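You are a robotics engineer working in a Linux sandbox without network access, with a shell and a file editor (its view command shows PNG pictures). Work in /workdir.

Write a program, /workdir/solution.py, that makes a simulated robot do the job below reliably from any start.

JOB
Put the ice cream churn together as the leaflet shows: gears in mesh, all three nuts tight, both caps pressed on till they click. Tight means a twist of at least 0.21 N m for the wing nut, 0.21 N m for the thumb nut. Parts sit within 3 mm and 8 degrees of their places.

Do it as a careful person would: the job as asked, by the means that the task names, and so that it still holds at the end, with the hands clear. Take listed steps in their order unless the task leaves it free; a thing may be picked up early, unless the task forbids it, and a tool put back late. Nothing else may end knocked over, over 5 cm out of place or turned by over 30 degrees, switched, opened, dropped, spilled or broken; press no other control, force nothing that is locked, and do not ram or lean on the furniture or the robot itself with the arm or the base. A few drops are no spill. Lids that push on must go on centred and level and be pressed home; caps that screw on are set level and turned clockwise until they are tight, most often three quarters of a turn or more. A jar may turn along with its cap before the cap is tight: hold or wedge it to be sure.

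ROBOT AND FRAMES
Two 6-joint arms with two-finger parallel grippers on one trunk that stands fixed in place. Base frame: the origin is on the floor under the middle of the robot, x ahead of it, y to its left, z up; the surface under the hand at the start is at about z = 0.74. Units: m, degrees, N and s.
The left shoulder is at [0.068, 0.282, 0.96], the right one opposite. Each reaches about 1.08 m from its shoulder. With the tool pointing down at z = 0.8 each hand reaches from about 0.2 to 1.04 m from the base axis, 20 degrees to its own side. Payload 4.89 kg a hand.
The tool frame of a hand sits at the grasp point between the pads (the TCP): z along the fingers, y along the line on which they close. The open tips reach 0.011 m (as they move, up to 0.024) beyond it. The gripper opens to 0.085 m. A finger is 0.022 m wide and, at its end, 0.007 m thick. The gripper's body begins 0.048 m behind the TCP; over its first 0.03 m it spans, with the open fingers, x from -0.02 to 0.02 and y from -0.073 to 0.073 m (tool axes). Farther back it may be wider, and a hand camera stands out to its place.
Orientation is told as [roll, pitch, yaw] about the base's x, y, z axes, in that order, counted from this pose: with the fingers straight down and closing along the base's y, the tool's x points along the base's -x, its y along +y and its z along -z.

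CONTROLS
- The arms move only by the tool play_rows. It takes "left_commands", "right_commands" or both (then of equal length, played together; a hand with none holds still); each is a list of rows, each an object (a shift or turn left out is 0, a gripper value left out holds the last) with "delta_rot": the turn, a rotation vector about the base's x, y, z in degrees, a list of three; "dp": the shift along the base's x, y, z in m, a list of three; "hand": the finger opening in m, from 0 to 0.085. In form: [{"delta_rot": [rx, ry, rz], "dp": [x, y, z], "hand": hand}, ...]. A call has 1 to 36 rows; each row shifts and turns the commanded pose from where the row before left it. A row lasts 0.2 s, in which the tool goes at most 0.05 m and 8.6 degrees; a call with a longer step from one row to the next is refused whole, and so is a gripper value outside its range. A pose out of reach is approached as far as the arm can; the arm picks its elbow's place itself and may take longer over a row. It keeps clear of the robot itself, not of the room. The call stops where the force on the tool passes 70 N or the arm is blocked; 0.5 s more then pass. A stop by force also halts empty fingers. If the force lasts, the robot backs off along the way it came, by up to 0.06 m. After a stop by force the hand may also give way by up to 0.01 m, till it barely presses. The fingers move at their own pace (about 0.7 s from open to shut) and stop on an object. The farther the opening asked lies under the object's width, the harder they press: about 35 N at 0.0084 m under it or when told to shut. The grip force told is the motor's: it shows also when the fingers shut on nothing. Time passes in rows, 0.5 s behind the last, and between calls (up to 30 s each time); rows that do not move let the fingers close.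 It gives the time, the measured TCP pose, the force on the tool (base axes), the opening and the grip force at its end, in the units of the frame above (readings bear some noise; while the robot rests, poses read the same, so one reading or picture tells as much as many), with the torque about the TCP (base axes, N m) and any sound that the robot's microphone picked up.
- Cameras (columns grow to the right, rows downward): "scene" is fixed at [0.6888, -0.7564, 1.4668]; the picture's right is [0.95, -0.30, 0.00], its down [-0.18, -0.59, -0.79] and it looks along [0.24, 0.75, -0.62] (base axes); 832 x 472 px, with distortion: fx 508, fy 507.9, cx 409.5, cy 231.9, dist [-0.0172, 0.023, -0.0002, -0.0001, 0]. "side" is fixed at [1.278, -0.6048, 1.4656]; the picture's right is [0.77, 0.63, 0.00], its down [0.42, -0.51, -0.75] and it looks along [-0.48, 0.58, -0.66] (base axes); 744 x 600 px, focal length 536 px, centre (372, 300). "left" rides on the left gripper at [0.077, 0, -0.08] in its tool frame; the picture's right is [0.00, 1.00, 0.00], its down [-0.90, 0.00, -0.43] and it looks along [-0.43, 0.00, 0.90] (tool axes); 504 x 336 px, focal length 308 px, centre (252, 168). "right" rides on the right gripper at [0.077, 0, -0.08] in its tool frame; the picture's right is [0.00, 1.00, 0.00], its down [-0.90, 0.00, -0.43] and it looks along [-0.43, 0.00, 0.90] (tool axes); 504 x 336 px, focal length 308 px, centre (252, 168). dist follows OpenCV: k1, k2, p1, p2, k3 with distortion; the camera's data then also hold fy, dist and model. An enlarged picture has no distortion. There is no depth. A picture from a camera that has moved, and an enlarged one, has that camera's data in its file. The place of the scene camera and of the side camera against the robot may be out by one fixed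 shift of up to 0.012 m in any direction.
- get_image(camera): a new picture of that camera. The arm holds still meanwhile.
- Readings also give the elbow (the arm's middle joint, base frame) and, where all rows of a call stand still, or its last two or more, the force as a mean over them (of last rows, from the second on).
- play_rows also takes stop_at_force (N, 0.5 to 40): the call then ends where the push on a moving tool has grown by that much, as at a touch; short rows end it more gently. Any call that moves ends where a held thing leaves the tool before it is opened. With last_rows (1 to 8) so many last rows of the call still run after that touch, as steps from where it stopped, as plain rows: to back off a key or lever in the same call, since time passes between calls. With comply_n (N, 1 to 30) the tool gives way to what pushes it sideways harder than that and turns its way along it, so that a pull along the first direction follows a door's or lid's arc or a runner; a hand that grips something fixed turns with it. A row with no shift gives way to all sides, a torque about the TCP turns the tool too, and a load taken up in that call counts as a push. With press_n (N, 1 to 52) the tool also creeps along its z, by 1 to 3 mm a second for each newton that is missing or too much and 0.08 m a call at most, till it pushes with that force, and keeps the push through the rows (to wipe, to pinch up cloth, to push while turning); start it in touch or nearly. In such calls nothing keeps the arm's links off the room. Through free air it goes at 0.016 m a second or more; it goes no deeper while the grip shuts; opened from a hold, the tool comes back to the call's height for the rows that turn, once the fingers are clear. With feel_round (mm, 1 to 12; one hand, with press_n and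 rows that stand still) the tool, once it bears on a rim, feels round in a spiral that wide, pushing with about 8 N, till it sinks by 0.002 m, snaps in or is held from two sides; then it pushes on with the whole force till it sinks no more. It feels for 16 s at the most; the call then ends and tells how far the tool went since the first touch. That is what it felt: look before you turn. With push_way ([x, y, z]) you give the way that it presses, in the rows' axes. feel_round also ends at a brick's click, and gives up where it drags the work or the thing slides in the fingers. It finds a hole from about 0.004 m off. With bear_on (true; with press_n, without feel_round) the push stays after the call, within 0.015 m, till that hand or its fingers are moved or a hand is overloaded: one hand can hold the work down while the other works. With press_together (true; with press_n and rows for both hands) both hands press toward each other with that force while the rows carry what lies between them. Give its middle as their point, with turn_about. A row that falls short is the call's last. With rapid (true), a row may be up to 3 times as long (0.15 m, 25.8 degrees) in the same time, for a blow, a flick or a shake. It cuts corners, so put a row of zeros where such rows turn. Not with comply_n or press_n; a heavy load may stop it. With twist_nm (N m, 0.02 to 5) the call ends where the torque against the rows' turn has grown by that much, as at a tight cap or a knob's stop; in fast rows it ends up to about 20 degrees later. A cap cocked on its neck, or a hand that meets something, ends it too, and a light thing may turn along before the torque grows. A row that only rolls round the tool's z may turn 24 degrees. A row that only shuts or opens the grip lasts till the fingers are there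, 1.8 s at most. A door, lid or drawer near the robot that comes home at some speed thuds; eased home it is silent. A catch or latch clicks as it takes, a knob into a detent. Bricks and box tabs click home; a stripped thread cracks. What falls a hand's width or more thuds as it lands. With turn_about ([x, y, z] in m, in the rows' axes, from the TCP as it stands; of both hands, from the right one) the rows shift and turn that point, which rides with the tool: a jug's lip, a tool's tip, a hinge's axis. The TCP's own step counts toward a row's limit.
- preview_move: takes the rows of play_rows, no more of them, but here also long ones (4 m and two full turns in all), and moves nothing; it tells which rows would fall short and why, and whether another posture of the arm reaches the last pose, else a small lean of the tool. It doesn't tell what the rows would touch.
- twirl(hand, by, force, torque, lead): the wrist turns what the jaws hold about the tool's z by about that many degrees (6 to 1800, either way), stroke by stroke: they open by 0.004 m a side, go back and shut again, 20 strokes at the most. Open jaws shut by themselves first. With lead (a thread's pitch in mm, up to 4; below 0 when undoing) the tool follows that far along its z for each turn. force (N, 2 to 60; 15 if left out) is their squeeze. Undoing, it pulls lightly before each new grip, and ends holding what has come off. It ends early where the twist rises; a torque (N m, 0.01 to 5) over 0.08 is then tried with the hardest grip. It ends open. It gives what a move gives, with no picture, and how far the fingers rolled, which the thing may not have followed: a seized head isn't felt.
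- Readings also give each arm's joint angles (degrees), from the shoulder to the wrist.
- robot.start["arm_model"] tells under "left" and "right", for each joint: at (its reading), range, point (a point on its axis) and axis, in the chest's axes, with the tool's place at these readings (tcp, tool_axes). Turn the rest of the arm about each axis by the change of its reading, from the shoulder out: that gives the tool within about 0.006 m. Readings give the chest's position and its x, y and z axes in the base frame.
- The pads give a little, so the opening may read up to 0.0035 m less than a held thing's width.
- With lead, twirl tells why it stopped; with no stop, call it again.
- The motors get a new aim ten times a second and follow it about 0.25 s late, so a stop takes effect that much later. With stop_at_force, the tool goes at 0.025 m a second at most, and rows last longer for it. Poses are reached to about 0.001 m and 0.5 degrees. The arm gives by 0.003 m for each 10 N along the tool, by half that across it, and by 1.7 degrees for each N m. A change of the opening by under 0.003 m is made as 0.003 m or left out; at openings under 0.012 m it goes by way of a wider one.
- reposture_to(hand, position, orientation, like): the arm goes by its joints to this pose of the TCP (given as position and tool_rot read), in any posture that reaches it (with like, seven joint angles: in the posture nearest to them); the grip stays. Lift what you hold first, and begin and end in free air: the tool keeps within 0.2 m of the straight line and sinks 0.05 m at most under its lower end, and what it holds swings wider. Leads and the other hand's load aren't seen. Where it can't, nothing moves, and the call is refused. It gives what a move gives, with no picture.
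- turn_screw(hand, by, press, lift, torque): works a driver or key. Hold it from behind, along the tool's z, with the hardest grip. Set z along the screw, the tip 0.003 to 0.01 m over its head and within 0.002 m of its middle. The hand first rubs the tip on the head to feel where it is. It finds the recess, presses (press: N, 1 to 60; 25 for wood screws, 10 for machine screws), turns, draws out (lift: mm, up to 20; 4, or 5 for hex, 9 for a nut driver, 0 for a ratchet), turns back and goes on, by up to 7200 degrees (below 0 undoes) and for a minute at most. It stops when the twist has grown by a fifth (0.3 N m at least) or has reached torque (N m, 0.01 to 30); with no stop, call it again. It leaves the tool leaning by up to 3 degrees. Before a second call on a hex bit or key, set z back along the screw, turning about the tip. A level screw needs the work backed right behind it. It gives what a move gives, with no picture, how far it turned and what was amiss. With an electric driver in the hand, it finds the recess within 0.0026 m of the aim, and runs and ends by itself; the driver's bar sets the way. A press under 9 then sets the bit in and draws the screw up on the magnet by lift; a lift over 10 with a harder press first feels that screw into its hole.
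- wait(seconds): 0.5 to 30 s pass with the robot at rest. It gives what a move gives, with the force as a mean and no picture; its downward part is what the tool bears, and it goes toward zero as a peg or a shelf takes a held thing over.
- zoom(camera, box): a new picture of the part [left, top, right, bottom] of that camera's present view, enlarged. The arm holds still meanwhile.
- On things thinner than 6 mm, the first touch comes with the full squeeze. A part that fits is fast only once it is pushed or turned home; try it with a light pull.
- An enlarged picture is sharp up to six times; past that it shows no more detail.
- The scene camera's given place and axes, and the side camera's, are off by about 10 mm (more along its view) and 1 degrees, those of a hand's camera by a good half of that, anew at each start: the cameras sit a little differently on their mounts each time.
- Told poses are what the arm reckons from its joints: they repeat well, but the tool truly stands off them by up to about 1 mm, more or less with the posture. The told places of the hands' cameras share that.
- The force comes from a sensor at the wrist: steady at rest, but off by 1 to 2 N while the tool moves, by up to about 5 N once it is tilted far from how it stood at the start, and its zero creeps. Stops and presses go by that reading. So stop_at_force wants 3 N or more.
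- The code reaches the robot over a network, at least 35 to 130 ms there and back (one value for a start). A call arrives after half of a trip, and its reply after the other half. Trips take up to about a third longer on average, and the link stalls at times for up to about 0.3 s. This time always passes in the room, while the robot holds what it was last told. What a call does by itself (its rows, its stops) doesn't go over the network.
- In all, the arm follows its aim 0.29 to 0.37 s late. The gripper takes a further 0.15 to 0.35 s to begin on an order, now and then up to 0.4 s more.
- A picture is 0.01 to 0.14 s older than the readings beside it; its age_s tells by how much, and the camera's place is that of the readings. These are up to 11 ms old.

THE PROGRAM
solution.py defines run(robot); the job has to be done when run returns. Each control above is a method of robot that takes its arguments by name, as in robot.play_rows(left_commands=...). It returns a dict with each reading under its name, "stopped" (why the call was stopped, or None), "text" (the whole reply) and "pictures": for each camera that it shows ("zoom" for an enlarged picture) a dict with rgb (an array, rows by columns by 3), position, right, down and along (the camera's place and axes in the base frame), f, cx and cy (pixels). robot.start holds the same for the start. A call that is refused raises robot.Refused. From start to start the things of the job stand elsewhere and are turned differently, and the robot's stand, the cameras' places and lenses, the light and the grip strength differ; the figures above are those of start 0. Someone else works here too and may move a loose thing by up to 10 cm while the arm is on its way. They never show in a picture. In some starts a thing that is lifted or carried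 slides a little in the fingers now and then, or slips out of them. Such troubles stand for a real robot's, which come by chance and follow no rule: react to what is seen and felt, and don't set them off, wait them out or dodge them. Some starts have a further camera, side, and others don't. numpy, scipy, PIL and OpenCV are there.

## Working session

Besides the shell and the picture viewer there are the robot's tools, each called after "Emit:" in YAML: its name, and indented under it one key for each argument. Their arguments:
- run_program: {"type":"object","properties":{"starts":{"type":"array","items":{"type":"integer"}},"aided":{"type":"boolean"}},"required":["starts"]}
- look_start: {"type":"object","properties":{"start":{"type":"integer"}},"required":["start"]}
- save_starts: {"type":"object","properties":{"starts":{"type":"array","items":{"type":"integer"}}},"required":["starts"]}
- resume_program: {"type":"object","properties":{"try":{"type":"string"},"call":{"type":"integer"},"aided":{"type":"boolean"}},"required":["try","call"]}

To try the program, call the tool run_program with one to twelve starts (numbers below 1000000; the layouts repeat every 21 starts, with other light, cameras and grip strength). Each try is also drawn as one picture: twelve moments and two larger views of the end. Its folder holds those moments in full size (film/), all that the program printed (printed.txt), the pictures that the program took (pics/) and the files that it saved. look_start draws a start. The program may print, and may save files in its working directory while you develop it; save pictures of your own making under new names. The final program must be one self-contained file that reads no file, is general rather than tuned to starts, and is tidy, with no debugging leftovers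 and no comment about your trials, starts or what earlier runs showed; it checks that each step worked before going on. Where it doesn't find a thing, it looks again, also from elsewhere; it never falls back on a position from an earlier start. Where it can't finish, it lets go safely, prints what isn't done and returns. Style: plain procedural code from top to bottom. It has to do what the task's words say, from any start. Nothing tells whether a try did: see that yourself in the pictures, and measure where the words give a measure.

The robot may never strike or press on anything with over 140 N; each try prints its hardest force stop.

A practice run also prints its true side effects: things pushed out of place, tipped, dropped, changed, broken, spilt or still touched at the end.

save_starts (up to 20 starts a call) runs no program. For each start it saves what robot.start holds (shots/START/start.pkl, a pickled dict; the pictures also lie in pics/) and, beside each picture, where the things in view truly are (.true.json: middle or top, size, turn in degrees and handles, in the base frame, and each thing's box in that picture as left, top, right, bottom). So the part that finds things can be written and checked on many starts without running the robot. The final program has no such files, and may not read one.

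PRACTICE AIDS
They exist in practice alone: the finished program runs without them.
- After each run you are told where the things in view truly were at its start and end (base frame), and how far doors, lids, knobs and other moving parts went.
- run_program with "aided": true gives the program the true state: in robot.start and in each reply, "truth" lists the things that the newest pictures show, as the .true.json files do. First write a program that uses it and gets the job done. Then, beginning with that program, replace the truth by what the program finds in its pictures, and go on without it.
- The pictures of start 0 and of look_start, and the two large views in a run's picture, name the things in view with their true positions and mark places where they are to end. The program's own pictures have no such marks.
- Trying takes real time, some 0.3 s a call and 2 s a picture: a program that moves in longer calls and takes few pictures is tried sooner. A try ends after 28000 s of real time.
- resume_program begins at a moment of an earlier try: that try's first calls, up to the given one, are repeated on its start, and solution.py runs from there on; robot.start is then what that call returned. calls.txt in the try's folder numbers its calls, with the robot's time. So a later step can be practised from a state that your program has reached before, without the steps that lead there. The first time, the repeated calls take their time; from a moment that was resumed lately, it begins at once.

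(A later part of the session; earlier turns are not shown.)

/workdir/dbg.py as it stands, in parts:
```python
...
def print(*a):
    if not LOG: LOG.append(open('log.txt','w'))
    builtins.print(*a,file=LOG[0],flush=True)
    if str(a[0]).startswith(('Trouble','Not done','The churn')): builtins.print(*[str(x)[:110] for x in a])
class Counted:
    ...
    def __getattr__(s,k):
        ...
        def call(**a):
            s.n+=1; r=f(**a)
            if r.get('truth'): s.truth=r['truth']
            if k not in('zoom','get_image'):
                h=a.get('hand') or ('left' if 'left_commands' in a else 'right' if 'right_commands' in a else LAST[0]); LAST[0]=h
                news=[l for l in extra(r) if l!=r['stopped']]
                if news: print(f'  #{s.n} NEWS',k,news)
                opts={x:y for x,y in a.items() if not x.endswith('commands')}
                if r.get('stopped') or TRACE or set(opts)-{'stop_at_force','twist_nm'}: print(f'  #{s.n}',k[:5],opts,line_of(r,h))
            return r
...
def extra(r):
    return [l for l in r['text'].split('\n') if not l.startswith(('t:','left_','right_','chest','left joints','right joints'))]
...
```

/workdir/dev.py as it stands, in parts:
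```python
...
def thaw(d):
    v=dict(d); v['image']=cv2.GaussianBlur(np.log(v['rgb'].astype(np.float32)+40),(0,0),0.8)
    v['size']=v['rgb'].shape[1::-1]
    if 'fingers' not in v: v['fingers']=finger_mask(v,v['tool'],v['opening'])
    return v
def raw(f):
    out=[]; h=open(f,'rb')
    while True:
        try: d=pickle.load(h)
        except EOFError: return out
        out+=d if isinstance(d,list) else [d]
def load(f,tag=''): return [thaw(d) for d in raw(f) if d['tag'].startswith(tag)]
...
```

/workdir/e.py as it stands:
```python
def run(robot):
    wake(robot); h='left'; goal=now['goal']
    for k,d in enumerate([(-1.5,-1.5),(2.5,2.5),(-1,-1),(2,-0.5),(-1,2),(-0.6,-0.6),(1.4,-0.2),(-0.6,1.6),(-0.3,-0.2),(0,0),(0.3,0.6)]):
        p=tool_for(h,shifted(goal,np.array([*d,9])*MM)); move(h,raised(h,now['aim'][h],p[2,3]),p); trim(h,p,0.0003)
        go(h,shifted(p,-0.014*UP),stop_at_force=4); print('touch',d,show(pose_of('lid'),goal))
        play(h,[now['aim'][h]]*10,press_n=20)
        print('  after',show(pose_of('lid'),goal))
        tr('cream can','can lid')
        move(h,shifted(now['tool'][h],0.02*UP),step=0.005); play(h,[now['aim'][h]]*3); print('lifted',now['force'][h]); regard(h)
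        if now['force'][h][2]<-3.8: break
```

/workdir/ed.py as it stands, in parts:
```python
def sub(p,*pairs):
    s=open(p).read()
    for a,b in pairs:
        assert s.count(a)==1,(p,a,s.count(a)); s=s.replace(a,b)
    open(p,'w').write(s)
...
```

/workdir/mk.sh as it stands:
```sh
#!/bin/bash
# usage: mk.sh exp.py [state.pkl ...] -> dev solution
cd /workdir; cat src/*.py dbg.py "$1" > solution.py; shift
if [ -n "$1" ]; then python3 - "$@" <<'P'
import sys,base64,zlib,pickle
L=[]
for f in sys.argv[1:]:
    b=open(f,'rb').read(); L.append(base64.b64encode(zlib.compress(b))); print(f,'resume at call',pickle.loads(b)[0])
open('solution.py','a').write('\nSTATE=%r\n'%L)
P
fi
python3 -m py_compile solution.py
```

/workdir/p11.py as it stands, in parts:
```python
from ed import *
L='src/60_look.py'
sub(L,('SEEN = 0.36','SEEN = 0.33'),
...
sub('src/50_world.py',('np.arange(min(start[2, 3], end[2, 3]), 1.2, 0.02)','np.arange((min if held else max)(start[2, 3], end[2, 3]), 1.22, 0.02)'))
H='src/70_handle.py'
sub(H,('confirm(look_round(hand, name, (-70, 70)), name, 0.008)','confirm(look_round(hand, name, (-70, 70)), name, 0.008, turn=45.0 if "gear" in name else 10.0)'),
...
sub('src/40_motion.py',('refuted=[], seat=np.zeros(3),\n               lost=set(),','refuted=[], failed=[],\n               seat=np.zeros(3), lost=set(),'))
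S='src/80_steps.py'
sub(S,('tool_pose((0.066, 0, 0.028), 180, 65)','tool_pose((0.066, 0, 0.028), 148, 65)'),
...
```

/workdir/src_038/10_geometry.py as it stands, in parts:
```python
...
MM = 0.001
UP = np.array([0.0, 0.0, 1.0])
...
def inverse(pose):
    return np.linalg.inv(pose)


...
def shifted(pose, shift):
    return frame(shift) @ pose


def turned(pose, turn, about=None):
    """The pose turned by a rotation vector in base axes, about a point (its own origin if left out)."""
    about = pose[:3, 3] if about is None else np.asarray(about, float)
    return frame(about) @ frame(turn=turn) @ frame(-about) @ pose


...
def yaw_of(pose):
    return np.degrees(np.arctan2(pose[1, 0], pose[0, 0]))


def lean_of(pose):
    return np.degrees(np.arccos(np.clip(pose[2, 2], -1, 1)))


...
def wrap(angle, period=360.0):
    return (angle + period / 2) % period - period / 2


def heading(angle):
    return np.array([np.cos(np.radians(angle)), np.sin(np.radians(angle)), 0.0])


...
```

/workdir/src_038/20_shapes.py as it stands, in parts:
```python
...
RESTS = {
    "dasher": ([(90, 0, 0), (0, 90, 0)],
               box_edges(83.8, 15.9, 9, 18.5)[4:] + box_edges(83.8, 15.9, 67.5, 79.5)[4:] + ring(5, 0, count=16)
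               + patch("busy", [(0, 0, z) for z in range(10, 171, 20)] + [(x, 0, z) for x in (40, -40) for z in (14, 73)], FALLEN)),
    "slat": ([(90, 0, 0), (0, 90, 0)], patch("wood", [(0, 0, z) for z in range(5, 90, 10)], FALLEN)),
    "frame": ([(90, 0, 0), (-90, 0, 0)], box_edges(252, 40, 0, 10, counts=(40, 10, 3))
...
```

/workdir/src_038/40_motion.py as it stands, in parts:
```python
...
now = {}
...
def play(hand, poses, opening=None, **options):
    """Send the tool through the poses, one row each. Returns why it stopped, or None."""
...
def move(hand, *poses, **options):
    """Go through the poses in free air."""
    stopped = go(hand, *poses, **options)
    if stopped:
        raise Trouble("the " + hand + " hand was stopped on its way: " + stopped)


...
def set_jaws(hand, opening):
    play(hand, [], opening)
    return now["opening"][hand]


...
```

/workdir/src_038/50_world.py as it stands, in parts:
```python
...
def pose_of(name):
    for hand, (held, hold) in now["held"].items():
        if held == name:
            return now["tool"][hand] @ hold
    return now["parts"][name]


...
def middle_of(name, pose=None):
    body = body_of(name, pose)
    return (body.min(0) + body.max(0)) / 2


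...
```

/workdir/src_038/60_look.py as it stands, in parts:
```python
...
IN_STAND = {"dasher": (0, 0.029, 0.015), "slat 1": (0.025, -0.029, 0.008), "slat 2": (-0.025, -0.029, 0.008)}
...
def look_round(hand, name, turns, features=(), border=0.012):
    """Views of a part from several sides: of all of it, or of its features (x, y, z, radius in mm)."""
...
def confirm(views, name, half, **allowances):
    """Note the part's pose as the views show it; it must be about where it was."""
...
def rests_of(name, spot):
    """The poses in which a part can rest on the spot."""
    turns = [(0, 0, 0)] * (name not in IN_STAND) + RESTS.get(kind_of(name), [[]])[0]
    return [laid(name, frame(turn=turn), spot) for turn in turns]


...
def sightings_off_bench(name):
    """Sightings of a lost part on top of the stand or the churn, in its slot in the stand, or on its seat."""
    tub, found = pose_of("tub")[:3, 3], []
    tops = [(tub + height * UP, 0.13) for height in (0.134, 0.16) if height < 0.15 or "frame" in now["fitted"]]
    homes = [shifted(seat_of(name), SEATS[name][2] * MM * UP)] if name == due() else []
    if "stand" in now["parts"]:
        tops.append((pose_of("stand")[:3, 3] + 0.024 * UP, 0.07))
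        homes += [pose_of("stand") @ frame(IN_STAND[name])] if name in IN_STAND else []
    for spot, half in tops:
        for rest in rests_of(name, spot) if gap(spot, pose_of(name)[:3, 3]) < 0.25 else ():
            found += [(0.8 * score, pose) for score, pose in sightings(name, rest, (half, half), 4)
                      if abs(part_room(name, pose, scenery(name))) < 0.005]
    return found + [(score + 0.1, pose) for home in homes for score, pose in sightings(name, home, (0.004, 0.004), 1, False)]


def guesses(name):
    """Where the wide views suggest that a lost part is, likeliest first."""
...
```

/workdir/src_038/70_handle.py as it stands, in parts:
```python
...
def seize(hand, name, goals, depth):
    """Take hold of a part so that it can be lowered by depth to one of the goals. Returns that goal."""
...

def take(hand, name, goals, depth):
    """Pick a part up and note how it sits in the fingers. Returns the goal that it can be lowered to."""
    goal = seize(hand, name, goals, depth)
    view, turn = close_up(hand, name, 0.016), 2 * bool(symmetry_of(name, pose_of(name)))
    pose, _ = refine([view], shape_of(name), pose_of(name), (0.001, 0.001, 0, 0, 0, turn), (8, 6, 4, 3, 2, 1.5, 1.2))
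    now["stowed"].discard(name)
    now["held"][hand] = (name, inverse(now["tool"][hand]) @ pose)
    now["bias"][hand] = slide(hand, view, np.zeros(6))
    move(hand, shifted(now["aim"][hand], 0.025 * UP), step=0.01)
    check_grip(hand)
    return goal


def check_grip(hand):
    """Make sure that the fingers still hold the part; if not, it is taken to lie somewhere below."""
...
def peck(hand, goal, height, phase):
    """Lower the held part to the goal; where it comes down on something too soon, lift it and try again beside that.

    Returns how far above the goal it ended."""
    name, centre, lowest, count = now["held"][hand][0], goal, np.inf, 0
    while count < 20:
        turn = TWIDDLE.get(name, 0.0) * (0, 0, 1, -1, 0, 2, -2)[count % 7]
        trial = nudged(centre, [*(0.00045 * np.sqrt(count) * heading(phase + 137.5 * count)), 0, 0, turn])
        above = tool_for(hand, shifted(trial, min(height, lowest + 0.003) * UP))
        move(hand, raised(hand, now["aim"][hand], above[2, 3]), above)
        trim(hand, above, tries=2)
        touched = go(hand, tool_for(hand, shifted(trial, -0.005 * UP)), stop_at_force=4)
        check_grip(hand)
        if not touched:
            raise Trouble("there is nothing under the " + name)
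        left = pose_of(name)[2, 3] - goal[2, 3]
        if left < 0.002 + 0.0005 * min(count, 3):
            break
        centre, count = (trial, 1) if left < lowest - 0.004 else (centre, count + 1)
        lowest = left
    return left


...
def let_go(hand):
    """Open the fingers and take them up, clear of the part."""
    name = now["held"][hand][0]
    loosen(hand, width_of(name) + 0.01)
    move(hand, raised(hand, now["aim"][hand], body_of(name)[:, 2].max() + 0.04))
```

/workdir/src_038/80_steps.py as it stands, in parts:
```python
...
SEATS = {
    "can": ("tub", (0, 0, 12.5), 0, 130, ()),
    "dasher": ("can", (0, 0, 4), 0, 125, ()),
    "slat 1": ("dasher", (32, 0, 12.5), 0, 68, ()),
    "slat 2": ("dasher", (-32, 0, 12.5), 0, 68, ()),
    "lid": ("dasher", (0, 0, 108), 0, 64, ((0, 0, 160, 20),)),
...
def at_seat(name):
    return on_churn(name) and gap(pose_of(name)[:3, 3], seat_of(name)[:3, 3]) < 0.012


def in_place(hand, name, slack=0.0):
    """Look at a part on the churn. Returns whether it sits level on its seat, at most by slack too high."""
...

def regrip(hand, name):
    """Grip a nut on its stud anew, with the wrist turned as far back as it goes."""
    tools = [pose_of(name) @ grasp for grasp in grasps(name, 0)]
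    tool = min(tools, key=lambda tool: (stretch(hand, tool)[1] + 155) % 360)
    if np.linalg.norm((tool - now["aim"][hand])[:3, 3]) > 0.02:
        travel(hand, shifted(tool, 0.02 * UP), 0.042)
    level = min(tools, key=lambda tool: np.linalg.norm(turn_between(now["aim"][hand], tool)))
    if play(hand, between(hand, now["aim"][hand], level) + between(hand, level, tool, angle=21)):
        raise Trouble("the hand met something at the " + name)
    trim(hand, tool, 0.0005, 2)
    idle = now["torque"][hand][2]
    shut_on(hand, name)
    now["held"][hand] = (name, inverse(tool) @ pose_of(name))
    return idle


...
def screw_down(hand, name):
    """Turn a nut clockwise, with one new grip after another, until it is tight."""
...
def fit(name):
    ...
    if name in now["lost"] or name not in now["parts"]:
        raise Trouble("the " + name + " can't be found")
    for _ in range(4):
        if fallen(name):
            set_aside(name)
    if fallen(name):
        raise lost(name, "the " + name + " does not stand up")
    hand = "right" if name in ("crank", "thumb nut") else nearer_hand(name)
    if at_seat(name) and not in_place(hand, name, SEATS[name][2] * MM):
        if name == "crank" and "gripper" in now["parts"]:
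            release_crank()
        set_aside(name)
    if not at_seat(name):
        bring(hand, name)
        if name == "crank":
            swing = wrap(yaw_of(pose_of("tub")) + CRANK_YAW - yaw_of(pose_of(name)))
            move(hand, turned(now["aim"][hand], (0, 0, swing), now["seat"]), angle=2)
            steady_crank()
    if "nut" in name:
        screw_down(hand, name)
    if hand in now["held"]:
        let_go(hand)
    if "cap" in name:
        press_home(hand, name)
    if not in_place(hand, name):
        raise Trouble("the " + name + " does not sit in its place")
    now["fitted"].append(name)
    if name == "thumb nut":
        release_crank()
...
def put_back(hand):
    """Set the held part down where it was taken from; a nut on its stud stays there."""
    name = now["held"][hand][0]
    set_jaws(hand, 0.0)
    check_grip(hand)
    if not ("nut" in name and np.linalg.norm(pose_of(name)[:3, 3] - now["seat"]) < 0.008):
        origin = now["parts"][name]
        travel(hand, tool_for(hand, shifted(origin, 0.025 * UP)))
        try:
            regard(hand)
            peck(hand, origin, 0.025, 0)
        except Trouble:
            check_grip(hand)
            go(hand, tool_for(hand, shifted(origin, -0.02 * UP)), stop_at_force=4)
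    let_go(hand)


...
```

```bash
cd /workdir; cat > p12.py <<'E'
from ed import *
sub('src/70_handle.py',
("        if left < 0.002 + 0.0005 * min(count, 3):\n","        if left < (0.008 if name == \"lid\" else 0.002 + 0.0005 * min(count, 3)):\n"),
('''def take(hand, name, goals, depth):''','''def hold_in_place(hand, name):
    """Take hold of a part without lifting it."""
    seize(hand, name, [pose_of(name)], 0.0)
    now["held"][hand] = (name, inverse(now["tool"][hand]) @ pose_of(name))


def take(hand, name, goals, depth):'''))
sub('src/80_steps.py',
('''def regrip(hand, name):''','''def square_dasher(hand):
    """Look whether the dasher lies along the tub's studs, and turn it there by its shaft if it does not."""
    confirm(look_round(hand, "dasher", (-70, 70)), "dasher", 0.004, turn=15.0)
    swing = wrap(yaw_of(pose_of("tub")) - yaw_of(pose_of("dasher")), 180)
    if abs(swing) > 3:
        hold_in_place(hand, "dasher")
        move(hand, turned(now["aim"][hand], (0, 0, swing), pose_of("dasher")[:3, 3]), angle=2)
        let_go(hand)


def work_in(hand):
    """Slide the lid round on the can's rim in widening circles until it sinks in, and press it home."""
    if hand not in now["held"]:
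        hold_in_place(hand, "lid")
    centre = now["aim"][hand]

    def circle(radius):
        level = shifted(centre, (now["aim"][hand] - centre)[2, 3] * UP)
        return [shifted(level, radius * MM * heading(angle)) for angle in range(0, 440, 40)]

    for radius in (0.8, 1.2, 1.6, 2.0, 2.4, 2.8, 2.2, 1.4):
        if pose_of("lid")[2, 3] > now["seat"][2] + 0.0015:
            play(hand, circle(radius), press_n=4)
    play(hand, circle(0.0), press_n=15)


def regrip(hand, name):'''),
('''    if at_seat(name) and not in_place(hand, name, SEATS[name][2] * MM):
''','''    if name == "lid" and not at_seat(name):
        square_dasher(hand)
    if at_seat(name) and not in_place(hand, name, SEATS[name][2] * MM) and name != "lid":
'''),
('''    if "nut" in name:
        screw_down(hand, name)
''','''    if name == "lid":
        work_in(hand)
    if "nut" in name:
        screw_down(hand, name)
'''),
('''    """Set the held part down where it was taken from; a nut on its stud stays there."""
    name = now["held"][hand][0]
    set_jaws(hand, 0.0)
    check_grip(hand)
    if not ("nut" in name and np.linalg.norm(pose_of(name)[:3, 3] - now["seat"]) < 0.008):
        origin = now["parts"][name]
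''','''    """Set the held part down where it was taken from; a nut on its stud, and the lid on the can, stay there."""
    name = now["held"][hand][0]
    set_jaws(hand, 0.0)
    check_grip(hand)
    origin = now["parts"][name]
    places = [origin[:3, 3]] + [now["seat"]] * ("nut" in name or name == "lid")
    if np.linalg.norm(pose_of(name)[:3, 3] - places, axis=1).min() > 0.008:
'''))
sub('src/60_look.py',
('(name not in IN_STAND) + RESTS','(name != "dasher") + RESTS'),
('''    if "stand" in now["parts"]:
        tops.append''','''    if "lid" in now["parts"] and "lid" not in now["fitted"] and name != "lid":
        tops.append((pose_of("lid")[:3, 3] + 0.0095 * UP, 0.05))
    if "stand" in now["parts"]:
        tops.append'''),
("on top of the stand or the churn, in its slot","on top of the stand, the lid or the churn, in its slot"))
sub('dbg.py',("news=[l for l in extra(r) if l!=r['stopped']]","news=[l for l in extra(r) if l!=r['stopped'] and not l.startswith('stops so far')]"))
E
python3 p12.py; cat > t26.py <<'E'
# replay guesses on the stored survey views after a loss: t26.py run state name group
from dev import *
run=sorted(glob.glob(f'runs/{sys.argv[1]}'))[-1]; name=sys.argv[3]; g=int(sys.argv[4])
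R=raw(run+'/views.pkl'); calls=sorted({d['call'] for d in R if d['tag']=='survey'}); print(calls)
D=[thaw(d) for d in R if d['tag']=='survey' and d['call']==calls[g]]
n,st=pickle.load(open(f'{run}/state_{sys.argv[2]}.pkl','rb')); now.update(st); now['parts']=dict(D[0]['parts']); now['held']={}; now['lost']={name}; now['views']=D
t=time.time()
for p in guesses(name)[:6]: print((middle_of(name,p)*1e3).round(),round(lean_of(p)),round(yaw_of(p)))
print(time.time()-t)
E
grep -n 'def wrap' -A3 src/10_geometry.py; python3 t26.py 038_start5 slat_1 "slat 2" -6
```

```text
58:def wrap(angle, period=360.0):
59-    return (angle + period / 2) % period - period / 2
60-
61-
[26, 132, 248, 402, 460, 517, 575, 637, 694, 751]
[824. 270. 795.] 0 122
[891. 355. 743.] 90 88
[929. 360. 743.] 90 161
[964. 348. 743.] 90 164
[753.  83. 785.] 0 154
[671.  73. 785.] 0 23
93.17584943771362
```

```bash
cd /workdir; : > e.py; ./mk.sh e.py; rm -rf src_043; cp -r src src_043; free -m | head -2; df -h /workdir | tail -1
```

```text
               total        used        free      shared  buff/cache   available
Mem:            3984         340        3391          13         496        3644
/dev/vda        252G  7.9G   74G  10% /
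```

Emit:
run_program:
  starts: [20,21,22,23,24,25,26,27,28]
  aided: false

```text
start 20: the program ran to its end; ended at 1990 s after 1121 calls; force stops 0; side effects: none; picture: runs/043_start20/film.png
truly, at the start (base frame, m): churn tub middle [0.894, 0.008, 0.826], turned -81.0 degrees; cream can middle [0.927, 0.224, 0.799], turned -83.0 degrees; dasher middle [0.962, 0.404, 0.84], turned -65.0 degrees; scraper slat middle [0.897, 0.402, 0.793], turned -65.0 degrees; scraper slat middle [0.918, 0.356, 0.793], turned -65.0 degrees; can lid middle [0.776, 0.227, 0.752], turned -90.0 degrees; gear frame middle [0.743, 0.03, 0.761], turned -89.0 degrees; large gear middle [0.95, -0.18, 0.749], turned -90.0 degrees; small gear middle [0.942, -0.253, 0.768], turned -86.0 degrees; crank arm middle [0.859, -0.201, 0.768], turned -106.0 degrees; crank grip middle [0.917, -0.335, 0.758], turned -125.0 degrees; wing nut middle [0.774, 0.356, 0.75], turned -90.0 degrees; wing nut middle [0.82, 0.382, 0.75], turned -55.0 degrees; shaft cap middle [0.743, -0.277, 0.747], turned -123.0 degrees; thumb nut middle [0.672, -0.053, 0.748], turned -71.0 degrees; grip cap middle [0.76, -0.347, 0.747], turned -64.0 degrees
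truly, at the end (base frame, m): churn tub middle [0.72, 0.01, 0.826], turned -89.0 degrees; cream can middle [0.721, 0.011, 0.811], turned -112.0 degrees; dasher middle [0.721, 0.011, 0.842], turned -89.0 degrees; scraper slat middle [0.72, 0.043, 0.815], turned -89.0 degrees; scraper slat middle [0.721, -0.02, 0.815], turned -89.0 degrees; can lid middle [0.721, 0.012, 0.876], turned -104.0 degrees; gear frame middle [0.72, 0.01, 0.911], turned -89.0 degrees; small gear middle [0.721, -0.041, 0.929], turned -82.0 degrees; crank arm middle [0.69, -0.047, 0.964], turned -169.0 degrees; crank grip middle [0.655, -0.054, 0.963], turned -99.0 degrees; wing nut middle [0.718, 0.12, 0.909], turned 155.0 degrees; wing nut middle [0.722, -0.1, 0.909], turned -50.0 degrees; shaft cap middle [0.721, 0.011, 0.925], turned -123.0 degrees; thumb nut middle [0.72, -0.041, 0.954], turned -79.0 degrees; grip cap middle [0.655, -0.054, 0.988], turned -67.0 degrees
Trouble: there is no room to take the frame
Trouble: there is no room to take the frame
Trouble: there is no room to take the frame
Trouble: there is no room to take the frame
Trouble: there is no room to take the frame
Trouble: there is no room to take the frame
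Trouble: there is no room to take the frame
The churn is put together.

start 21: the program ran to its end; ended at 2443 s after 1398 calls; force stops 0; side effects: none; picture: runs/043_start21/film.png
truly, at the start (base frame, m): churn tub middle [0.899, 0.031, 0.826], turned -92.0 degrees; cream can middle [0.916, 0.267, 0.799], turned -94.0 degrees; dasher middle [0.944, 0.412, 0.84], turned -102.0 degrees; scraper slat middle [0.891, 0.449, 0.793], turned -102.0 degrees; scraper slat middle [0.881, 0.4, 0.793], turned -102.0 degrees; can lid middle [0.751, 0.243, 0.752], turned -78.0 degrees; gear frame middle [0.72, 0.021, 0.761], turned -92.0 degrees; large gear middle [0.938, -0.15, 0.749], turned -91.0 degrees; small gear middle [0.973, -0.256, 0.768], turned -89.0 degrees; crank arm middle [0.857, -0.249, 0.768], turned -84.0 degrees; crank grip middle [0.92, -0.323, 0.758], turned -104.0 degrees; wing nut middle [0.781, 0.344, 0.75], turned -104.0 degrees; wing nut middle [0.791, 0.452, 0.75], turned -74.0 degrees; shaft cap middle [0.909, -0.272, 0.747], turned -94.0 degrees; thumb nut middle [0.726, -0.157, 0.748], turned -100.0 degrees; grip cap middle [0.799, -0.312, 0.747], turned -125.0 degrees
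truly, at the end (base frame, m): churn tub middle [0.722, 0.006, 0.826], turned -91.0 degrees; cream can middle [0.722, 0.006, 0.811], turned -125.0 degrees; dasher middle [0.722, 0.006, 0.842], turned -93.0 degrees; scraper slat middle [0.724, 0.038, 0.815], turned 87.0 degrees; scraper slat middle [0.72, -0.026, 0.815], turned 87.0 degrees; can lid middle [0.723, 0.005, 0.876], turned -97.0 degrees; gear frame middle [0.722, 0.007, 0.911], turned -91.0 degrees; large gear middle [0.723, 0.006, 0.909], turned -93.0 degrees; small gear middle [0.72, -0.044, 0.929], turned -80.0 degrees; crank arm middle [0.69, -0.051, 0.964], turned -167.0 degrees; crank grip middle [0.655, -0.059, 0.963], turned -91.0 degrees; wing nut middle [0.719, -0.104, 0.909], turned 136.0 degrees; wing nut middle [0.724, 0.116, 0.909], turned -178.0 degrees; shaft cap middle [0.722, 0.006, 0.925], turned -112.0 degrees; thumb nut middle [0.72, -0.044, 0.954], turned -133.0 degrees; grip cap middle [0.655, -0.059, 0.988], turned -127.0 degrees
Trouble: the frame is not where it was
Trouble: the slat 1 does not go in
Trouble: the hand missed the wing nut 1
Trouble: the wing nut 2 does not get tight
Trouble: the wing nut 2 does not get tight
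The churn is put together.

start 22: the program ran to its end; ended at 1701 s after 929 calls; force stops 0; side effects: none; picture: runs/043_start22/film.png
truly, at the start (base frame, m): churn tub middle [0.906, 0.04, 0.826], turned -91.0 degrees; cream can middle [0.926, 0.258, 0.799], turned -82.0 degrees; dasher middle [0.953, 0.405, 0.84], turned -88.0 degrees; scraper slat middle [0.893, 0.428, 0.793], turned -88.0 degrees; scraper slat middle [0.894, 0.378, 0.793], turned -88.0 degrees; can lid middle [0.733, 0.234, 0.752], turned -91.0 degrees; gear frame middle [0.7, 0.003, 0.761], turned -107.0 degrees; large gear middle [0.957, -0.162, 0.749], turned -94.0 degrees; small gear middle [0.945, -0.282, 0.768], turned -71.0 degrees; crank arm middle [0.875, -0.222, 0.768], turned -103.0 degrees; crank grip middle [0.897, -0.38, 0.758], turned -64.0 degrees; wing nut middle [0.83, 0.323, 0.75], turned -96.0 degrees; wing nut middle [0.835, 0.375, 0.75], turned -98.0 degrees; shaft cap middle [0.705, -0.194, 0.747], turned -129.0 degrees; thumb nut middle [0.843, -0.134, 0.748], turned -87.0 degrees; grip cap middle [0.704, -0.275, 0.747], turned -123.0 degrees
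truly, at the end (base frame, m): churn tub middle [0.721, 0.01, 0.826], turned -91.0 degrees; cream can middle [0.721, 0.009, 0.811], turned -114.0 degrees; dasher middle [0.721, 0.009, 0.842], turned -91.0 degrees; scraper slat middle [0.722, 0.041, 0.815], turned 89.0 degrees; scraper slat middle [0.721, -0.023, 0.815], turned 89.0 degrees; can lid middle [0.722, 0.009, 0.876], turned -107.0 degrees; gear frame middle [0.722, 0.01, 0.911], turned -91.0 degrees; large gear middle [0.721, 0.01, 0.909], turned -87.0 degrees; small gear middle [0.72, -0.04, 0.929], turned -84.0 degrees; crank arm middle [0.689, -0.046, 0.964], turned -170.0 degrees; crank grip middle [0.654, -0.052, 0.963], turned -40.0 degrees; wing nut middle [0.724, 0.12, 0.909], turned 139.0 degrees; wing nut middle [0.719, -0.1, 0.909], turned 130.0 degrees; shaft cap middle [0.721, 0.009, 0.925], turned -124.0 degrees; thumb nut middle [0.719, -0.041, 0.954], turned -99.0 degrees; grip cap middle [0.654, -0.052, 0.988], turned -98.0 degrees
Trouble: the shaft cap is not where it was
The churn is put together.

start 23: the program ran to its end; ended at 1635 s after 910 calls; force stops 0; side effects: none; picture: runs/043_start23/film.png
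truly, at the start (base frame, m): churn tub middle [0.874, 0.031, 0.826], turned -91.0 degrees; cream can middle [0.952, 0.239, 0.799], turned -72.0 degrees; dasher middle [0.966, 0.418, 0.84], turned -98.0 degrees; scraper slat middle [0.91, 0.451, 0.793], turned -98.0 degrees; scraper slat middle [0.903, 0.401, 0.793], turned -98.0 degrees; can lid middle [0.747, 0.234, 0.752], turned -77.0 degrees; gear frame middle [0.712, -0.028, 0.761], turned -81.0 degrees; large gear middle [0.952, -0.215, 0.749], turned -124.0 degrees; small gear middle [0.958, -0.318, 0.768], turned -73.0 degrees; crank arm middle [0.858, -0.238, 0.768], turned -64.0 degrees; crank grip middle [0.872, -0.333, 0.758], turned -87.0 degrees; wing nut middle [0.767, 0.375, 0.75], turned -105.0 degrees; wing nut middle [0.697, 0.411, 0.75], turned -70.0 degrees; shaft cap middle [0.786, -0.24, 0.747], turned -57.0 degrees; thumb nut middle [0.833, -0.136, 0.748], turned -75.0 degrees; grip cap middle [0.781, -0.314, 0.747], turned -70.0 degrees
truly, at the end (base frame, m): churn tub middle [0.725, 0.02, 0.826], turned -85.0 degrees; cream can middle [0.727, 0.02, 0.811], turned -113.0 degrees; dasher middle [0.726, 0.021, 0.842], turned -82.0 degrees; scraper slat middle [0.722, 0.053, 0.815], turned 97.0 degrees; scraper slat middle [0.731, -0.011, 0.815], turned 98.0 degrees; can lid middle [0.727, 0.02, 0.876], turned -100.0 degrees; gear frame middle [0.726, 0.02, 0.911], turned -85.0 degrees; large gear middle [0.726, 0.021, 0.909], turned -83.0 degrees; small gear middle [0.73, -0.031, 0.929], turned -77.0 degrees; crank arm middle [0.7, -0.039, 0.964], turned -164.0 degrees; crank grip middle [0.666, -0.049, 0.963], turned -71.0 degrees; wing nut middle [0.715, 0.129, 0.909], turned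 156.0 degrees; wing nut middle [0.736, -0.09, 0.909], turned -44.0 degrees; shaft cap middle [0.726, 0.021, 0.925], turned -50.0 degrees; thumb nut middle [0.729, -0.031, 0.954], turned -76.0 degrees; grip cap middle [0.665, -0.049, 0.988], turned -24.0 degrees
The churn is put together.

start 24: the program ran to its end; ended at 1546 s after 907 calls; force stops 0; side effects: none; picture: runs/043_start24/film.png
truly, at the start (base frame, m): churn tub middle [0.871, 0.033, 0.826], turned -88.0 degrees; cream can middle [1.037, 0.151, 0.799], turned -96.0 degrees; dasher middle [1.004, 0.364, 0.84], turned -95.0 degrees; scraper slat middle [0.947, 0.394, 0.793], turned -95.0 degrees; scraper slat middle [0.942, 0.345, 0.793], turned -95.0 degrees; can lid middle [0.819, 0.255, 0.752], turned -91.0 degrees; gear frame middle [0.696, 0.001, 0.761], turned -79.0 degrees; large gear middle [0.95, -0.162, 0.749], turned -79.0 degrees; small gear middle [0.959, -0.256, 0.768], turned -74.0 degrees; crank arm middle [0.861, -0.234, 0.768], turned -73.0 degrees; crank grip middle [0.848, -0.385, 0.758], turned -125.0 degrees; wing nut middle [0.723, 0.326, 0.75], turned -117.0 degrees; wing nut middle [0.744, 0.391, 0.75], turned -85.0 degrees; shaft cap middle [0.67, -0.156, 0.747], turned -81.0 degrees; thumb nut middle [0.771, -0.162, 0.748], turned -108.0 degrees; grip cap middle [0.764, -0.259, 0.747], turned -121.0 degrees
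truly, at the end (base frame, m): churn tub middle [0.72, 0.011, 0.826], turned -90.0 degrees; cream can middle [0.721, 0.012, 0.811], turned -95.0 degrees; dasher middle [0.72, 0.012, 0.842], turned -88.0 degrees; scraper slat middle [0.719, 0.044, 0.815], turned 92.0 degrees; scraper slat middle [0.721, -0.02, 0.815], turned 91.0 degrees; can lid middle [0.721, 0.012, 0.876], turned -120.0 degrees; gear frame middle [0.72, 0.012, 0.911], turned -90.0 degrees; large gear middle [0.72, 0.013, 0.909], turned -90.0 degrees; small gear middle [0.719, -0.039, 0.929], turned -82.0 degrees; crank arm middle [0.689, -0.045, 0.964], turned -168.0 degrees; crank grip middle [0.654, -0.053, 0.963], turned -99.0 degrees; wing nut middle [0.72, 0.121, 0.909], turned 151.0 degrees; wing nut middle [0.72, -0.099, 0.909], turned 127.0 degrees; shaft cap middle [0.72, 0.012, 0.925], turned -78.0 degrees; thumb nut middle [0.719, -0.039, 0.954], turned -106.0 degrees; grip cap middle [0.653, -0.053, 0.988], turned -108.0 degrees
The churn is put together.

start 25: the program ran to its end; ended at 1787 s after 961 calls; force stops 0; side effects: none; picture: runs/043_start25/film.png
truly, at the start (base frame, m): churn tub middle [0.925, 0.037, 0.826], turned -92.0 degrees; cream can middle [0.987, 0.249, 0.799], turned -72.0 degrees; dasher middle [0.945, 0.423, 0.84], turned -101.0 degrees; scraper slat middle [0.891, 0.46, 0.793], turned -101.0 degrees; scraper slat middle [0.881, 0.411, 0.793], turned -101.0 degrees; can lid middle [0.753, 0.248, 0.752], turned -93.0 degrees; gear frame middle [0.711, 0.018, 0.761], turned -77.0 degrees; large gear middle [0.924, -0.14, 0.749], turned -91.0 degrees; small gear middle [0.917, -0.275, 0.768], turned -109.0 degrees; crank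 arm middle [0.853, -0.185, 0.768], turned -84.0 degrees; crank grip middle [0.827, -0.263, 0.758], turned -119.0 degrees; wing nut middle [0.836, 0.246, 0.75], turned -60.0 degrees; wing nut middle [0.782, 0.365, 0.75], turned -117.0 degrees; shaft cap middle [0.742, -0.24, 0.747], turned -72.0 degrees; thumb nut middle [0.748, -0.195, 0.748], turned -86.0 degrees; grip cap middle [0.683, -0.188, 0.747], turned -63.0 degrees
truly, at the end (base frame, m): churn tub middle [0.722, 0.008, 0.826], turned -90.0 degrees; cream can middle [0.723, 0.008, 0.811], turned -162.0 degrees; dasher middle [0.723, 0.009, 0.842], turned -90.0 degrees; scraper slat middle [0.723, 0.04, 0.815], turned 90.0 degrees; scraper slat middle [0.723, -0.023, 0.815], turned 90.0 degrees; can lid middle [0.723, 0.008, 0.876], turned -110.0 degrees; gear frame middle [0.722, 0.009, 0.911], turned -91.0 degrees; large gear middle [0.723, 0.009, 0.909], turned -92.0 degrees; small gear middle [0.721, -0.042, 0.929], turned -83.0 degrees; crank arm middle [0.691, -0.048, 0.964], turned -170.0 degrees; crank grip middle [0.656, -0.054, 0.963], turned -94.0 degrees; wing nut middle [0.722, 0.118, 0.909], turned -26.0 degrees; wing nut middle [0.721, -0.102, 0.909], turned 132.0 degrees; shaft cap middle [0.723, 0.009, 0.925], turned -77.0 degrees; thumb nut middle [0.721, -0.042, 0.954], turned 156.0 degrees; grip cap middle [0.655, -0.054, 0.988], turned -38.0 degrees
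Trouble: the right hand was stopped on its way: stopped in row 18 (right hand): the held thing left the tool; the comma
Trouble: the frame has slipped out of the fingers
The churn is put together.

start 26: the program ran to its end; ended at 1740 s after 1024 calls; force stops 0; side effects: none; picture: runs/043_start26/film.png
truly, at the start (base frame, m): churn tub middle [0.872, -0.005, 0.826], turned -91.0 degrees; cream can middle [0.946, 0.226, 0.799], turned -74.0 degrees; dasher middle [0.945, 0.372, 0.84], turned -110.0 degrees; scraper slat middle [0.897, 0.416, 0.793], turned -110.0 degrees; scraper slat middle [0.88, 0.369, 0.793], turned -110.0 degrees; can lid middle [0.814, 0.243, 0.752], turned -90.0 degrees; gear frame middle [0.705, 0.098, 0.761], turned -90.0 degrees; large gear middle [0.947, -0.184, 0.749], turned -95.0 degrees; small gear middle [0.937, -0.264, 0.768], turned -79.0 degrees; crank arm middle [0.853, -0.211, 0.768], turned -105.0 degrees; crank grip middle [0.93, -0.346, 0.758], turned -78.0 degrees; wing nut middle [0.735, 0.277, 0.75], turned -95.0 degrees; wing nut middle [0.694, 0.342, 0.75], turned -69.0 degrees; shaft cap middle [0.872, -0.286, 0.747], turned -114.0 degrees; thumb nut middle [0.675, -0.068, 0.748], turned -103.0 degrees; grip cap middle [0.733, -0.294, 0.747], turned -91.0 degrees
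truly, at the end (base frame, m): churn tub middle [0.719, 0.011, 0.826], turned -90.0 degrees; cream can middle [0.719, 0.013, 0.811], turned -111.0 degrees; dasher middle [0.719, 0.012, 0.842], turned -93.0 degrees; scraper slat middle [0.721, 0.044, 0.815], turned 87.0 degrees; scraper slat middle [0.718, -0.02, 0.815], turned 87.0 degrees; can lid middle [0.719, 0.012, 0.876], turned -107.0 degrees; gear frame middle [0.719, 0.012, 0.911], turned -90.0 degrees; large gear middle [0.719, 0.012, 0.909], turned -90.0 degrees; small gear middle [0.719, -0.039, 0.929], turned -81.0 degrees; crank arm middle [0.688, -0.046, 0.964], turned -168.0 degrees; crank grip middle [0.654, -0.054, 0.963], turned -52.0 degrees; wing nut middle [0.719, -0.099, 0.909], turned 138.0 degrees; wing nut middle [0.719, 0.121, 0.909], turned -41.0 degrees; shaft cap middle [0.719, 0.012, 0.925], turned -100.0 degrees; thumb nut middle [0.718, -0.039, 0.954], turned -109.0 degrees; grip cap middle [0.653, -0.054, 0.988], turned -93.0 degrees
Trouble: the frame is not where it was
The churn is put together.

start 27: the program ran to its end; ended at 2076 s after 1166 calls; force stops 0; side effects: none; picture: runs/043_start27/film.png
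truly, at the start (base frame, m): churn tub middle [0.896, 0.006, 0.826], turned -85.0 degrees; cream can middle [0.946, 0.26, 0.799], turned -83.0 degrees; dasher middle [0.963, 0.422, 0.84], turned -102.0 degrees; scraper slat middle [0.91, 0.459, 0.793], turned -102.0 degrees; scraper slat middle [0.899, 0.41, 0.793], turned -102.0 degrees; can lid middle [0.698, 0.231, 0.752], turned -119.0 degrees; gear frame middle [0.693, -0.004, 0.761], turned -82.0 degrees; large gear middle [0.957, -0.178, 0.749], turned -93.0 degrees; small gear middle [0.922, -0.268, 0.768], turned -94.0 degrees; crank arm middle [0.852, -0.188, 0.768], turned -91.0 degrees; crank grip middle [0.893, -0.349, 0.758], turned -87.0 degrees; wing nut middle [0.817, 0.32, 0.75], turned -121.0 degrees; wing nut middle [0.737, 0.426, 0.75], turned -97.0 degrees; shaft cap middle [0.682, -0.196, 0.747], turned -126.0 degrees; thumb nut middle [0.799, -0.212, 0.748], turned -83.0 degrees; grip cap middle [0.729, -0.209, 0.747], turned -75.0 degrees
truly, at the end (base frame, m): churn tub middle [0.722, 0.012, 0.826], turned -89.0 degrees; cream can middle [0.722, 0.012, 0.811], turned -113.0 degrees; dasher middle [0.722, 0.012, 0.842], turned -90.0 degrees; scraper slat middle [0.722, 0.044, 0.815], turned 91.0 degrees; scraper slat middle [0.722, -0.021, 0.815], turned 91.0 degrees; can lid middle [0.723, 0.012, 0.876], turned -133.0 degrees; gear frame middle [0.721, 0.013, 0.911], turned -89.0 degrees; large gear middle [0.722, 0.012, 0.909], turned -88.0 degrees; small gear middle [0.722, -0.038, 0.929], turned -83.0 degrees; crank arm middle [0.691, -0.044, 0.964], turned -170.0 degrees; crank grip middle [0.656, -0.05, 0.963], turned -62.0 degrees; wing nut middle [0.72, 0.122, 0.909],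 turned 155.0 degrees; wing nut middle [0.723, -0.098, 0.909], turned 130.0 degrees; shaft cap middle [0.722, 0.012, 0.925], turned -141.0 degrees; thumb nut middle [0.721, -0.038, 0.954], turned 148.0 degrees; grip cap middle [0.655, -0.05, 0.988], turned -49.0 degrees
Trouble: the right hand was stopped on its way: stopped in row 7 (right hand): the held thing left the tool; the comman
Trouble: the frame has slipped out of the fingers
Trouble: the dasher is not where it was
Trouble: the left hand was stopped on its way: stopped in row 1 (left hand): the held thing left the tool; the commande
Trouble: the lid has slipped out of the fingers
Trouble: the lid has slipped out of the fingers
Trouble: the large gear is not where it was
The churn is put together.

start 28: the program ran to its end; ended at 1612 s after 893 calls; force stops 0; side effects: none; picture: runs/043_start28/film.png
truly, at the start (base frame, m): churn tub middle [0.894, 0.03, 0.826], turned -90.0 degrees; cream can middle [1.025, 0.222, 0.799], turned -93.0 degrees; dasher middle [0.962, 0.386, 0.84], turned -97.0 degrees; scraper slat middle [0.905, 0.418, 0.793], turned -97.0 degrees; scraper slat middle [0.899, 0.368, 0.793], turned -97.0 degrees; can lid middle [0.774, 0.244, 0.752], turned -85.0 degrees; gear frame middle [0.73, -0.009, 0.761], turned -75.0 degrees; large gear middle [0.952, -0.189, 0.749], turned -87.0 degrees; small gear middle [0.916, -0.277, 0.768], turned -76.0 degrees; crank arm middle [0.84, -0.16, 0.768], turned -86.0 degrees; crank grip middle [0.795, -0.372, 0.758], turned -53.0 degrees; wing nut middle [0.673, 0.275, 0.75], turned -54.0 degrees; wing nut middle [0.804, 0.34, 0.75], turned -71.0 degrees; shaft cap middle [0.788, -0.244, 0.747], turned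 -90.0 degrees; thumb nut middle [0.784, -0.203, 0.748], turned -95.0 degrees; grip cap middle [0.849, -0.281, 0.747], turned -81.0 degrees
truly, at the end (base frame, m): churn tub middle [0.719, 0.009, 0.826], turned -91.0 degrees; cream can middle [0.719, 0.008, 0.811], turned -93.0 degrees; dasher middle [0.718, 0.008, 0.842], turned -90.0 degrees; scraper slat middle [0.718, 0.04, 0.815], turned 90.0 degrees; scraper slat middle [0.719, -0.024, 0.815], turned 90.0 degrees; can lid middle [0.719, 0.008, 0.876], turned -99.0 degrees; gear frame middle [0.719, 0.009, 0.911], turned -91.0 degrees; large gear middle [0.719, 0.008, 0.909], turned -89.0 degrees; small gear middle [0.718, -0.042, 0.929], turned 9.0 degrees; crank arm middle [0.688, -0.049, 0.964], turned -167.0 degrees; crank grip middle [0.654, -0.056, 0.963], turned -26.0 degrees; wing nut middle [0.718, -0.101, 0.909], turned -45.0 degrees; wing nut middle [0.72, 0.119, 0.909], turned -28.0 degrees; shaft cap middle [0.719, 0.008, 0.925], turned -165.0 degrees; thumb nut middle [0.718, -0.042, 0.954], turned -87.0 degrees; grip cap middle [0.652, -0.057, 0.988], turned -83.0 degrees
The churn is put together.
```

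```bash
cd /workdir; ls runs/043_start20 | head -40 | tr '\n' ' '; echo; for s in 20 21 22 23 24 25 26 27 28; do echo "== $s"; grep 'twists\|heard' runs/043_start$s/log.txt | cut -c1-200; grep -c "press_n': 4" runs/043_start$s/log.txt; grep 'settle3 lid' runs/043_start$s/log.txt | cut -c1-120; done
```

```text
calls.txt film film.png log.txt pics printed.txt solution.py state_can.pkl state_crank.pkl state_dasher.pkl state_found.pkl state_frame.pkl state_grip.pkl state_grip_cap.pkl state_large_gear.pkl state_lid.pkl state_shaft_cap.pkl state_slat_1.pkl state_slat_2.pkl state_small_gear.pkl state_thumb_nut.pkl state_wing_nut_1.pkl state_wing_nut_2.pkl views.pkl 
== 20
  twists [0.09 0.15 0.06 0.14 0.15 0.1  0.14 0.16 0.16 0.13 0.19 0.21 0.12 0.19 0.22 0.14 0.14 0.16 0.19 0.22 0.24 0.28 0.31 0.31] idle 0.0
  twists [0.16 0.14 0.21 0.18 0.22 0.22 0.2  0.13 0.15 0.11 0.14 0.11 0.15 0.19 0.18 0.15 0.16 0.18 0.21 0.12 0.16 0.21 0.17 0.19 0.25 0.23] idle 0.01
  twists [0.19 0.15 0.25 0.37 0.35 0.33 0.41] idle 0.011
  #922 NEWS play_rows ['heard: snap']
  twists [0.15 0.13 0.14 0.16 0.22 0.25 0.19 0.28 0.31 0.25 0.38 0.36] idle 0.008
  #1113 NEWS play_rows ['heard: snap']
3
  #527 settle3 lid 0.87 [722.6  11.3 863.8] yaw -14.6 lean [-0.2 -0.1] moved [ 1.1  1.5 -0.4] 0.0
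== 21
  twists [0.08 0.17 0.15 0.2  0.23 0.31 0.27 0.34 0.29 0.3  0.37 0.32 0.37] idle 0.002
  twists [0.08 0.09 0.09 0.08 0.09 0.11 0.23 0.31 0.32 0.31 0.41] idle 0.03
  #1170 NEWS play_rows ['heard: snap']
  twists [0.14 0.17 0.19 0.19 0.21 0.2  0.22 0.27 0.29 0.24 0.23 0.22 0.2  0.17 0.17 0.15 0.16 0.12 0.16 0.18 0.2  0.25 0.27 0.27 0.27 0.25] idle 0.021
  #1390 NEWS play_rows ['heard: snap']
0
  #572 settle3 lid 0.90 [723.5   6.5 864.4] yaw -18.7 lean [ 0.1 -0.1] moved [ 0.7 -0.9 -0.1] -0.0
== 22
  twists [0.1  0.12 0.12 0.07 0.04 0.08 0.05 0.13 0.12 0.06 0.12 0.1  0.11 0.16 0.1  0.11 0.15 0.14 0.17 0.2  0.14 0.19 0.2  0.2  0.25 0.29] idle 0.002
  twists [0.15 0.16 0.21 0.36 0.44 0.48] idle 0.003
  twists [0.11 0.06 0.17 0.22 0.26 0.19 0.25 0.29 0.32 0.38 0.29 0.33] idle 0.007
  #723 NEWS play_rows ['heard: snap']
  twists [0.16 0.14 0.18 0.22 0.18 0.22 0.24 0.24 0.32 0.3  0.34 0.36] idle -0.015
  #921 NEWS play_rows ['heard: snap']
0
  #285 settle3 lid 0.90 [722.5   8.2 864.7] yaw -16.0 lean [ 0.1 -0.2] moved [ 0.4 -0.4 -0.7] -0.0
== 23
  twists [0.09 0.2  0.23 0.22 0.26 0.28 0.29 0.29 0.31 0.34 0.37] idle -0.028
  twists [0.1  0.07 0.07 0.17 0.15 0.18 0.23 0.23 0.2  0.28 0.29 0.33 0.32 0.37 0.38] idle -0.026
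  #674 NEWS play_rows ['heard: snap']
  twists [0.12 0.09 0.12 0.15 0.18 0.17 0.19 0.17 0.19 0.22 0.22 0.21 0.24 0.22 0.22 0.19 0.22 0.21 0.17 0.17 0.15 0.14 0.16 0.19 0.19 0.26] idle 0.012
  twists [0.05 0.21 0.19 0.18 0.18 0.16 0.21 0.22 0.25 0.28 0.29 0.31 0.31 0.27 0.23 0.23 0.21 0.21] idle 0.013
  #902 NEWS play_rows ['heard: snap']
3
  #296 settle3 lid 0.83 [727.3  19.9 864.7] yaw -22.6 lean [-0.2  0.2] moved [ 0.9 -0.6  0.5] -0.0
== 24
  twists [0.03 0.09 0.11 0.11 0.12 0.1  0.13 0.14 0.2  0.18 0.1  0.13 0.18 0.19 0.09 0.18 0.19 0.21 0.15 0.24 0.19 0.3  0.29 0.33 0.34] idle -0.008
  twists [0.11 0.13 0.09 0.12 0.05 0.08 0.13 0.15 0.12 0.13 0.18 0.18 0.19 0.18 0.11 0.13 0.19 0.18 0.18 0.16 0.22 0.21 0.24 0.23 0.18 0.22] idle -0.008
  twists [0.16 0.18 0.27 0.41 0.36 0.42] idle -0.008
  #699 NEWS play_rows ['heard: snap']
  twists [0.12 0.13 0.15 0.19 0.23 0.22 0.25 0.26 0.2  0.29 0.33 0.22 0.24 0.24 0.4  0.43 0.32] idle 0.014
  #899 NEWS play_rows ['heard: snap']
3
  #292 settle3 lid 0.90 [721.5  13.  863.9] yaw -28.1 lean [0.1 0.1] moved [ 1.3  0.4 -0.4] -0.0
== 25
  twists [0.11 0.13 0.08 0.06 0.09 0.11 0.12 0.07 0.09 0.08 0.12 0.15 0.15 0.15 0.09 0.11 0.15 0.14 0.16 0.13 0.14 0.21 0.24 0.23 0.28 0.28] idle 0.002
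  twists [0.13 0.12 0.14 0.08 0.1  0.13 0.11 0.18 0.17 0.19 0.2  0.29 0.27 0.25 0.28 0.3  0.3  0.3 ] idle 0.005
  #750 NEWS play_rows ['heard: snap']
  twists [0.19 0.21 0.25 0.16 0.2  0.25 0.29 0.32 0.26 0.27 0.22 0.28 0.33 0.33 0.35 0.33] idle 0.001
  #953 NEWS play_rows ['heard: snap']
3
  #291 settle3 lid 0.88 [722.7   7.1 866.3] yaw -16.0 lean [-0.4 -0.3] moved [0.9 0.4 0.5] 0.0
== 26
  twists [0.13 0.1  0.2  0.21 0.27 0.3  0.29 0.31 0.36 0.36] idle 0.004
  twists [0.12 0.15 0.19 0.2  0.18 0.2  0.26 0.32 0.29 0.28 0.3  0.36 0.34 0.37] idle 0.006
  #817 NEWS play_rows ['heard: snap']
  twists [0.15 0.25 0.24 0.31 0.3  0.26 0.3  0.29 0.31 0.29 0.25 0.23 0.23 0.22 0.18 0.17 0.18 0.23] idle 0.009
  #1016 NEWS play_rows ['heard: snap']
0
  #380 settle3 lid 0.88 [720.7  12.5 863.3] yaw -16.8 lean [-0.   0.1] moved [ 0.1 -0.1 -0.7] -0.0
== 27
  twists [0.15 0.11 0.11 0.1  0.13 0.11 0.05 0.09 0.09 0.08 0.09 0.09 0.12 0.15 0.09 0.11 0.11 0.12 0.11 0.14 0.15 0.14 0.23 0.24 0.25 0.29] idle 0.01
  twists [0.22 0.22 0.21 0.21 0.21 0.17 0.18 0.09 0.09 0.07 0.1  0.06 0.04 0.02 0.09 0.09 0.13 0.13 0.1  0.12 0.11 0.12 0.1  0.13 0.18 0.22] idle 0.012
  twists [0.16 0.13 0.15 0.13 0.32 0.35 0.35 0.38] idle 0.012
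  #952 NEWS play_rows ['heard: snap']
  twists [0.18 0.17 0.2  0.17 0.21 0.25 0.27 0.22 0.32 0.28 0.3  0.4  0.38] idle -0.046
  #1158 NEWS play_rows ['heard: snap']
1
  #512 settle3 lid 0.81 [721.4  11.9 864.9] yaw -14.8 lean [-0.1 -0.1] moved [0.1 0.9 0.4] 0.0
== 28
  twists [0.15 0.05 0.06 0.07 0.06 0.09 0.16 0.13 0.16 0.17 0.16 0.16 0.18 0.12 0.17 0.15 0.17 0.2  0.19 0.19 0.18 0.27 0.25 0.29 0.26 0.29] idle 0.013
  twists [0.09 0.08 0.08 0.06 0.07 0.09 0.12 0.15 0.17 0.18 0.14 0.19 0.14 0.11 0.18 0.16 0.16 0.15 0.2  0.16 0.22 0.24 0.27 0.25 0.32 0.31] idle 0.022
  #678 NEWS play_rows ['heard: snap']
  twists [0.17 0.17 0.21 0.24 0.27 0.28 0.29 0.3  0.33 0.34 0.34] idle 0.001
  #885 NEWS play_rows ['heard: snap']
4
  #288 settle3 lid 0.88 [718.5   8.3 865.6] yaw -15.1 lean [-0.3 -0.2] moved [-0.3  0.7  0.2] 0.0
```

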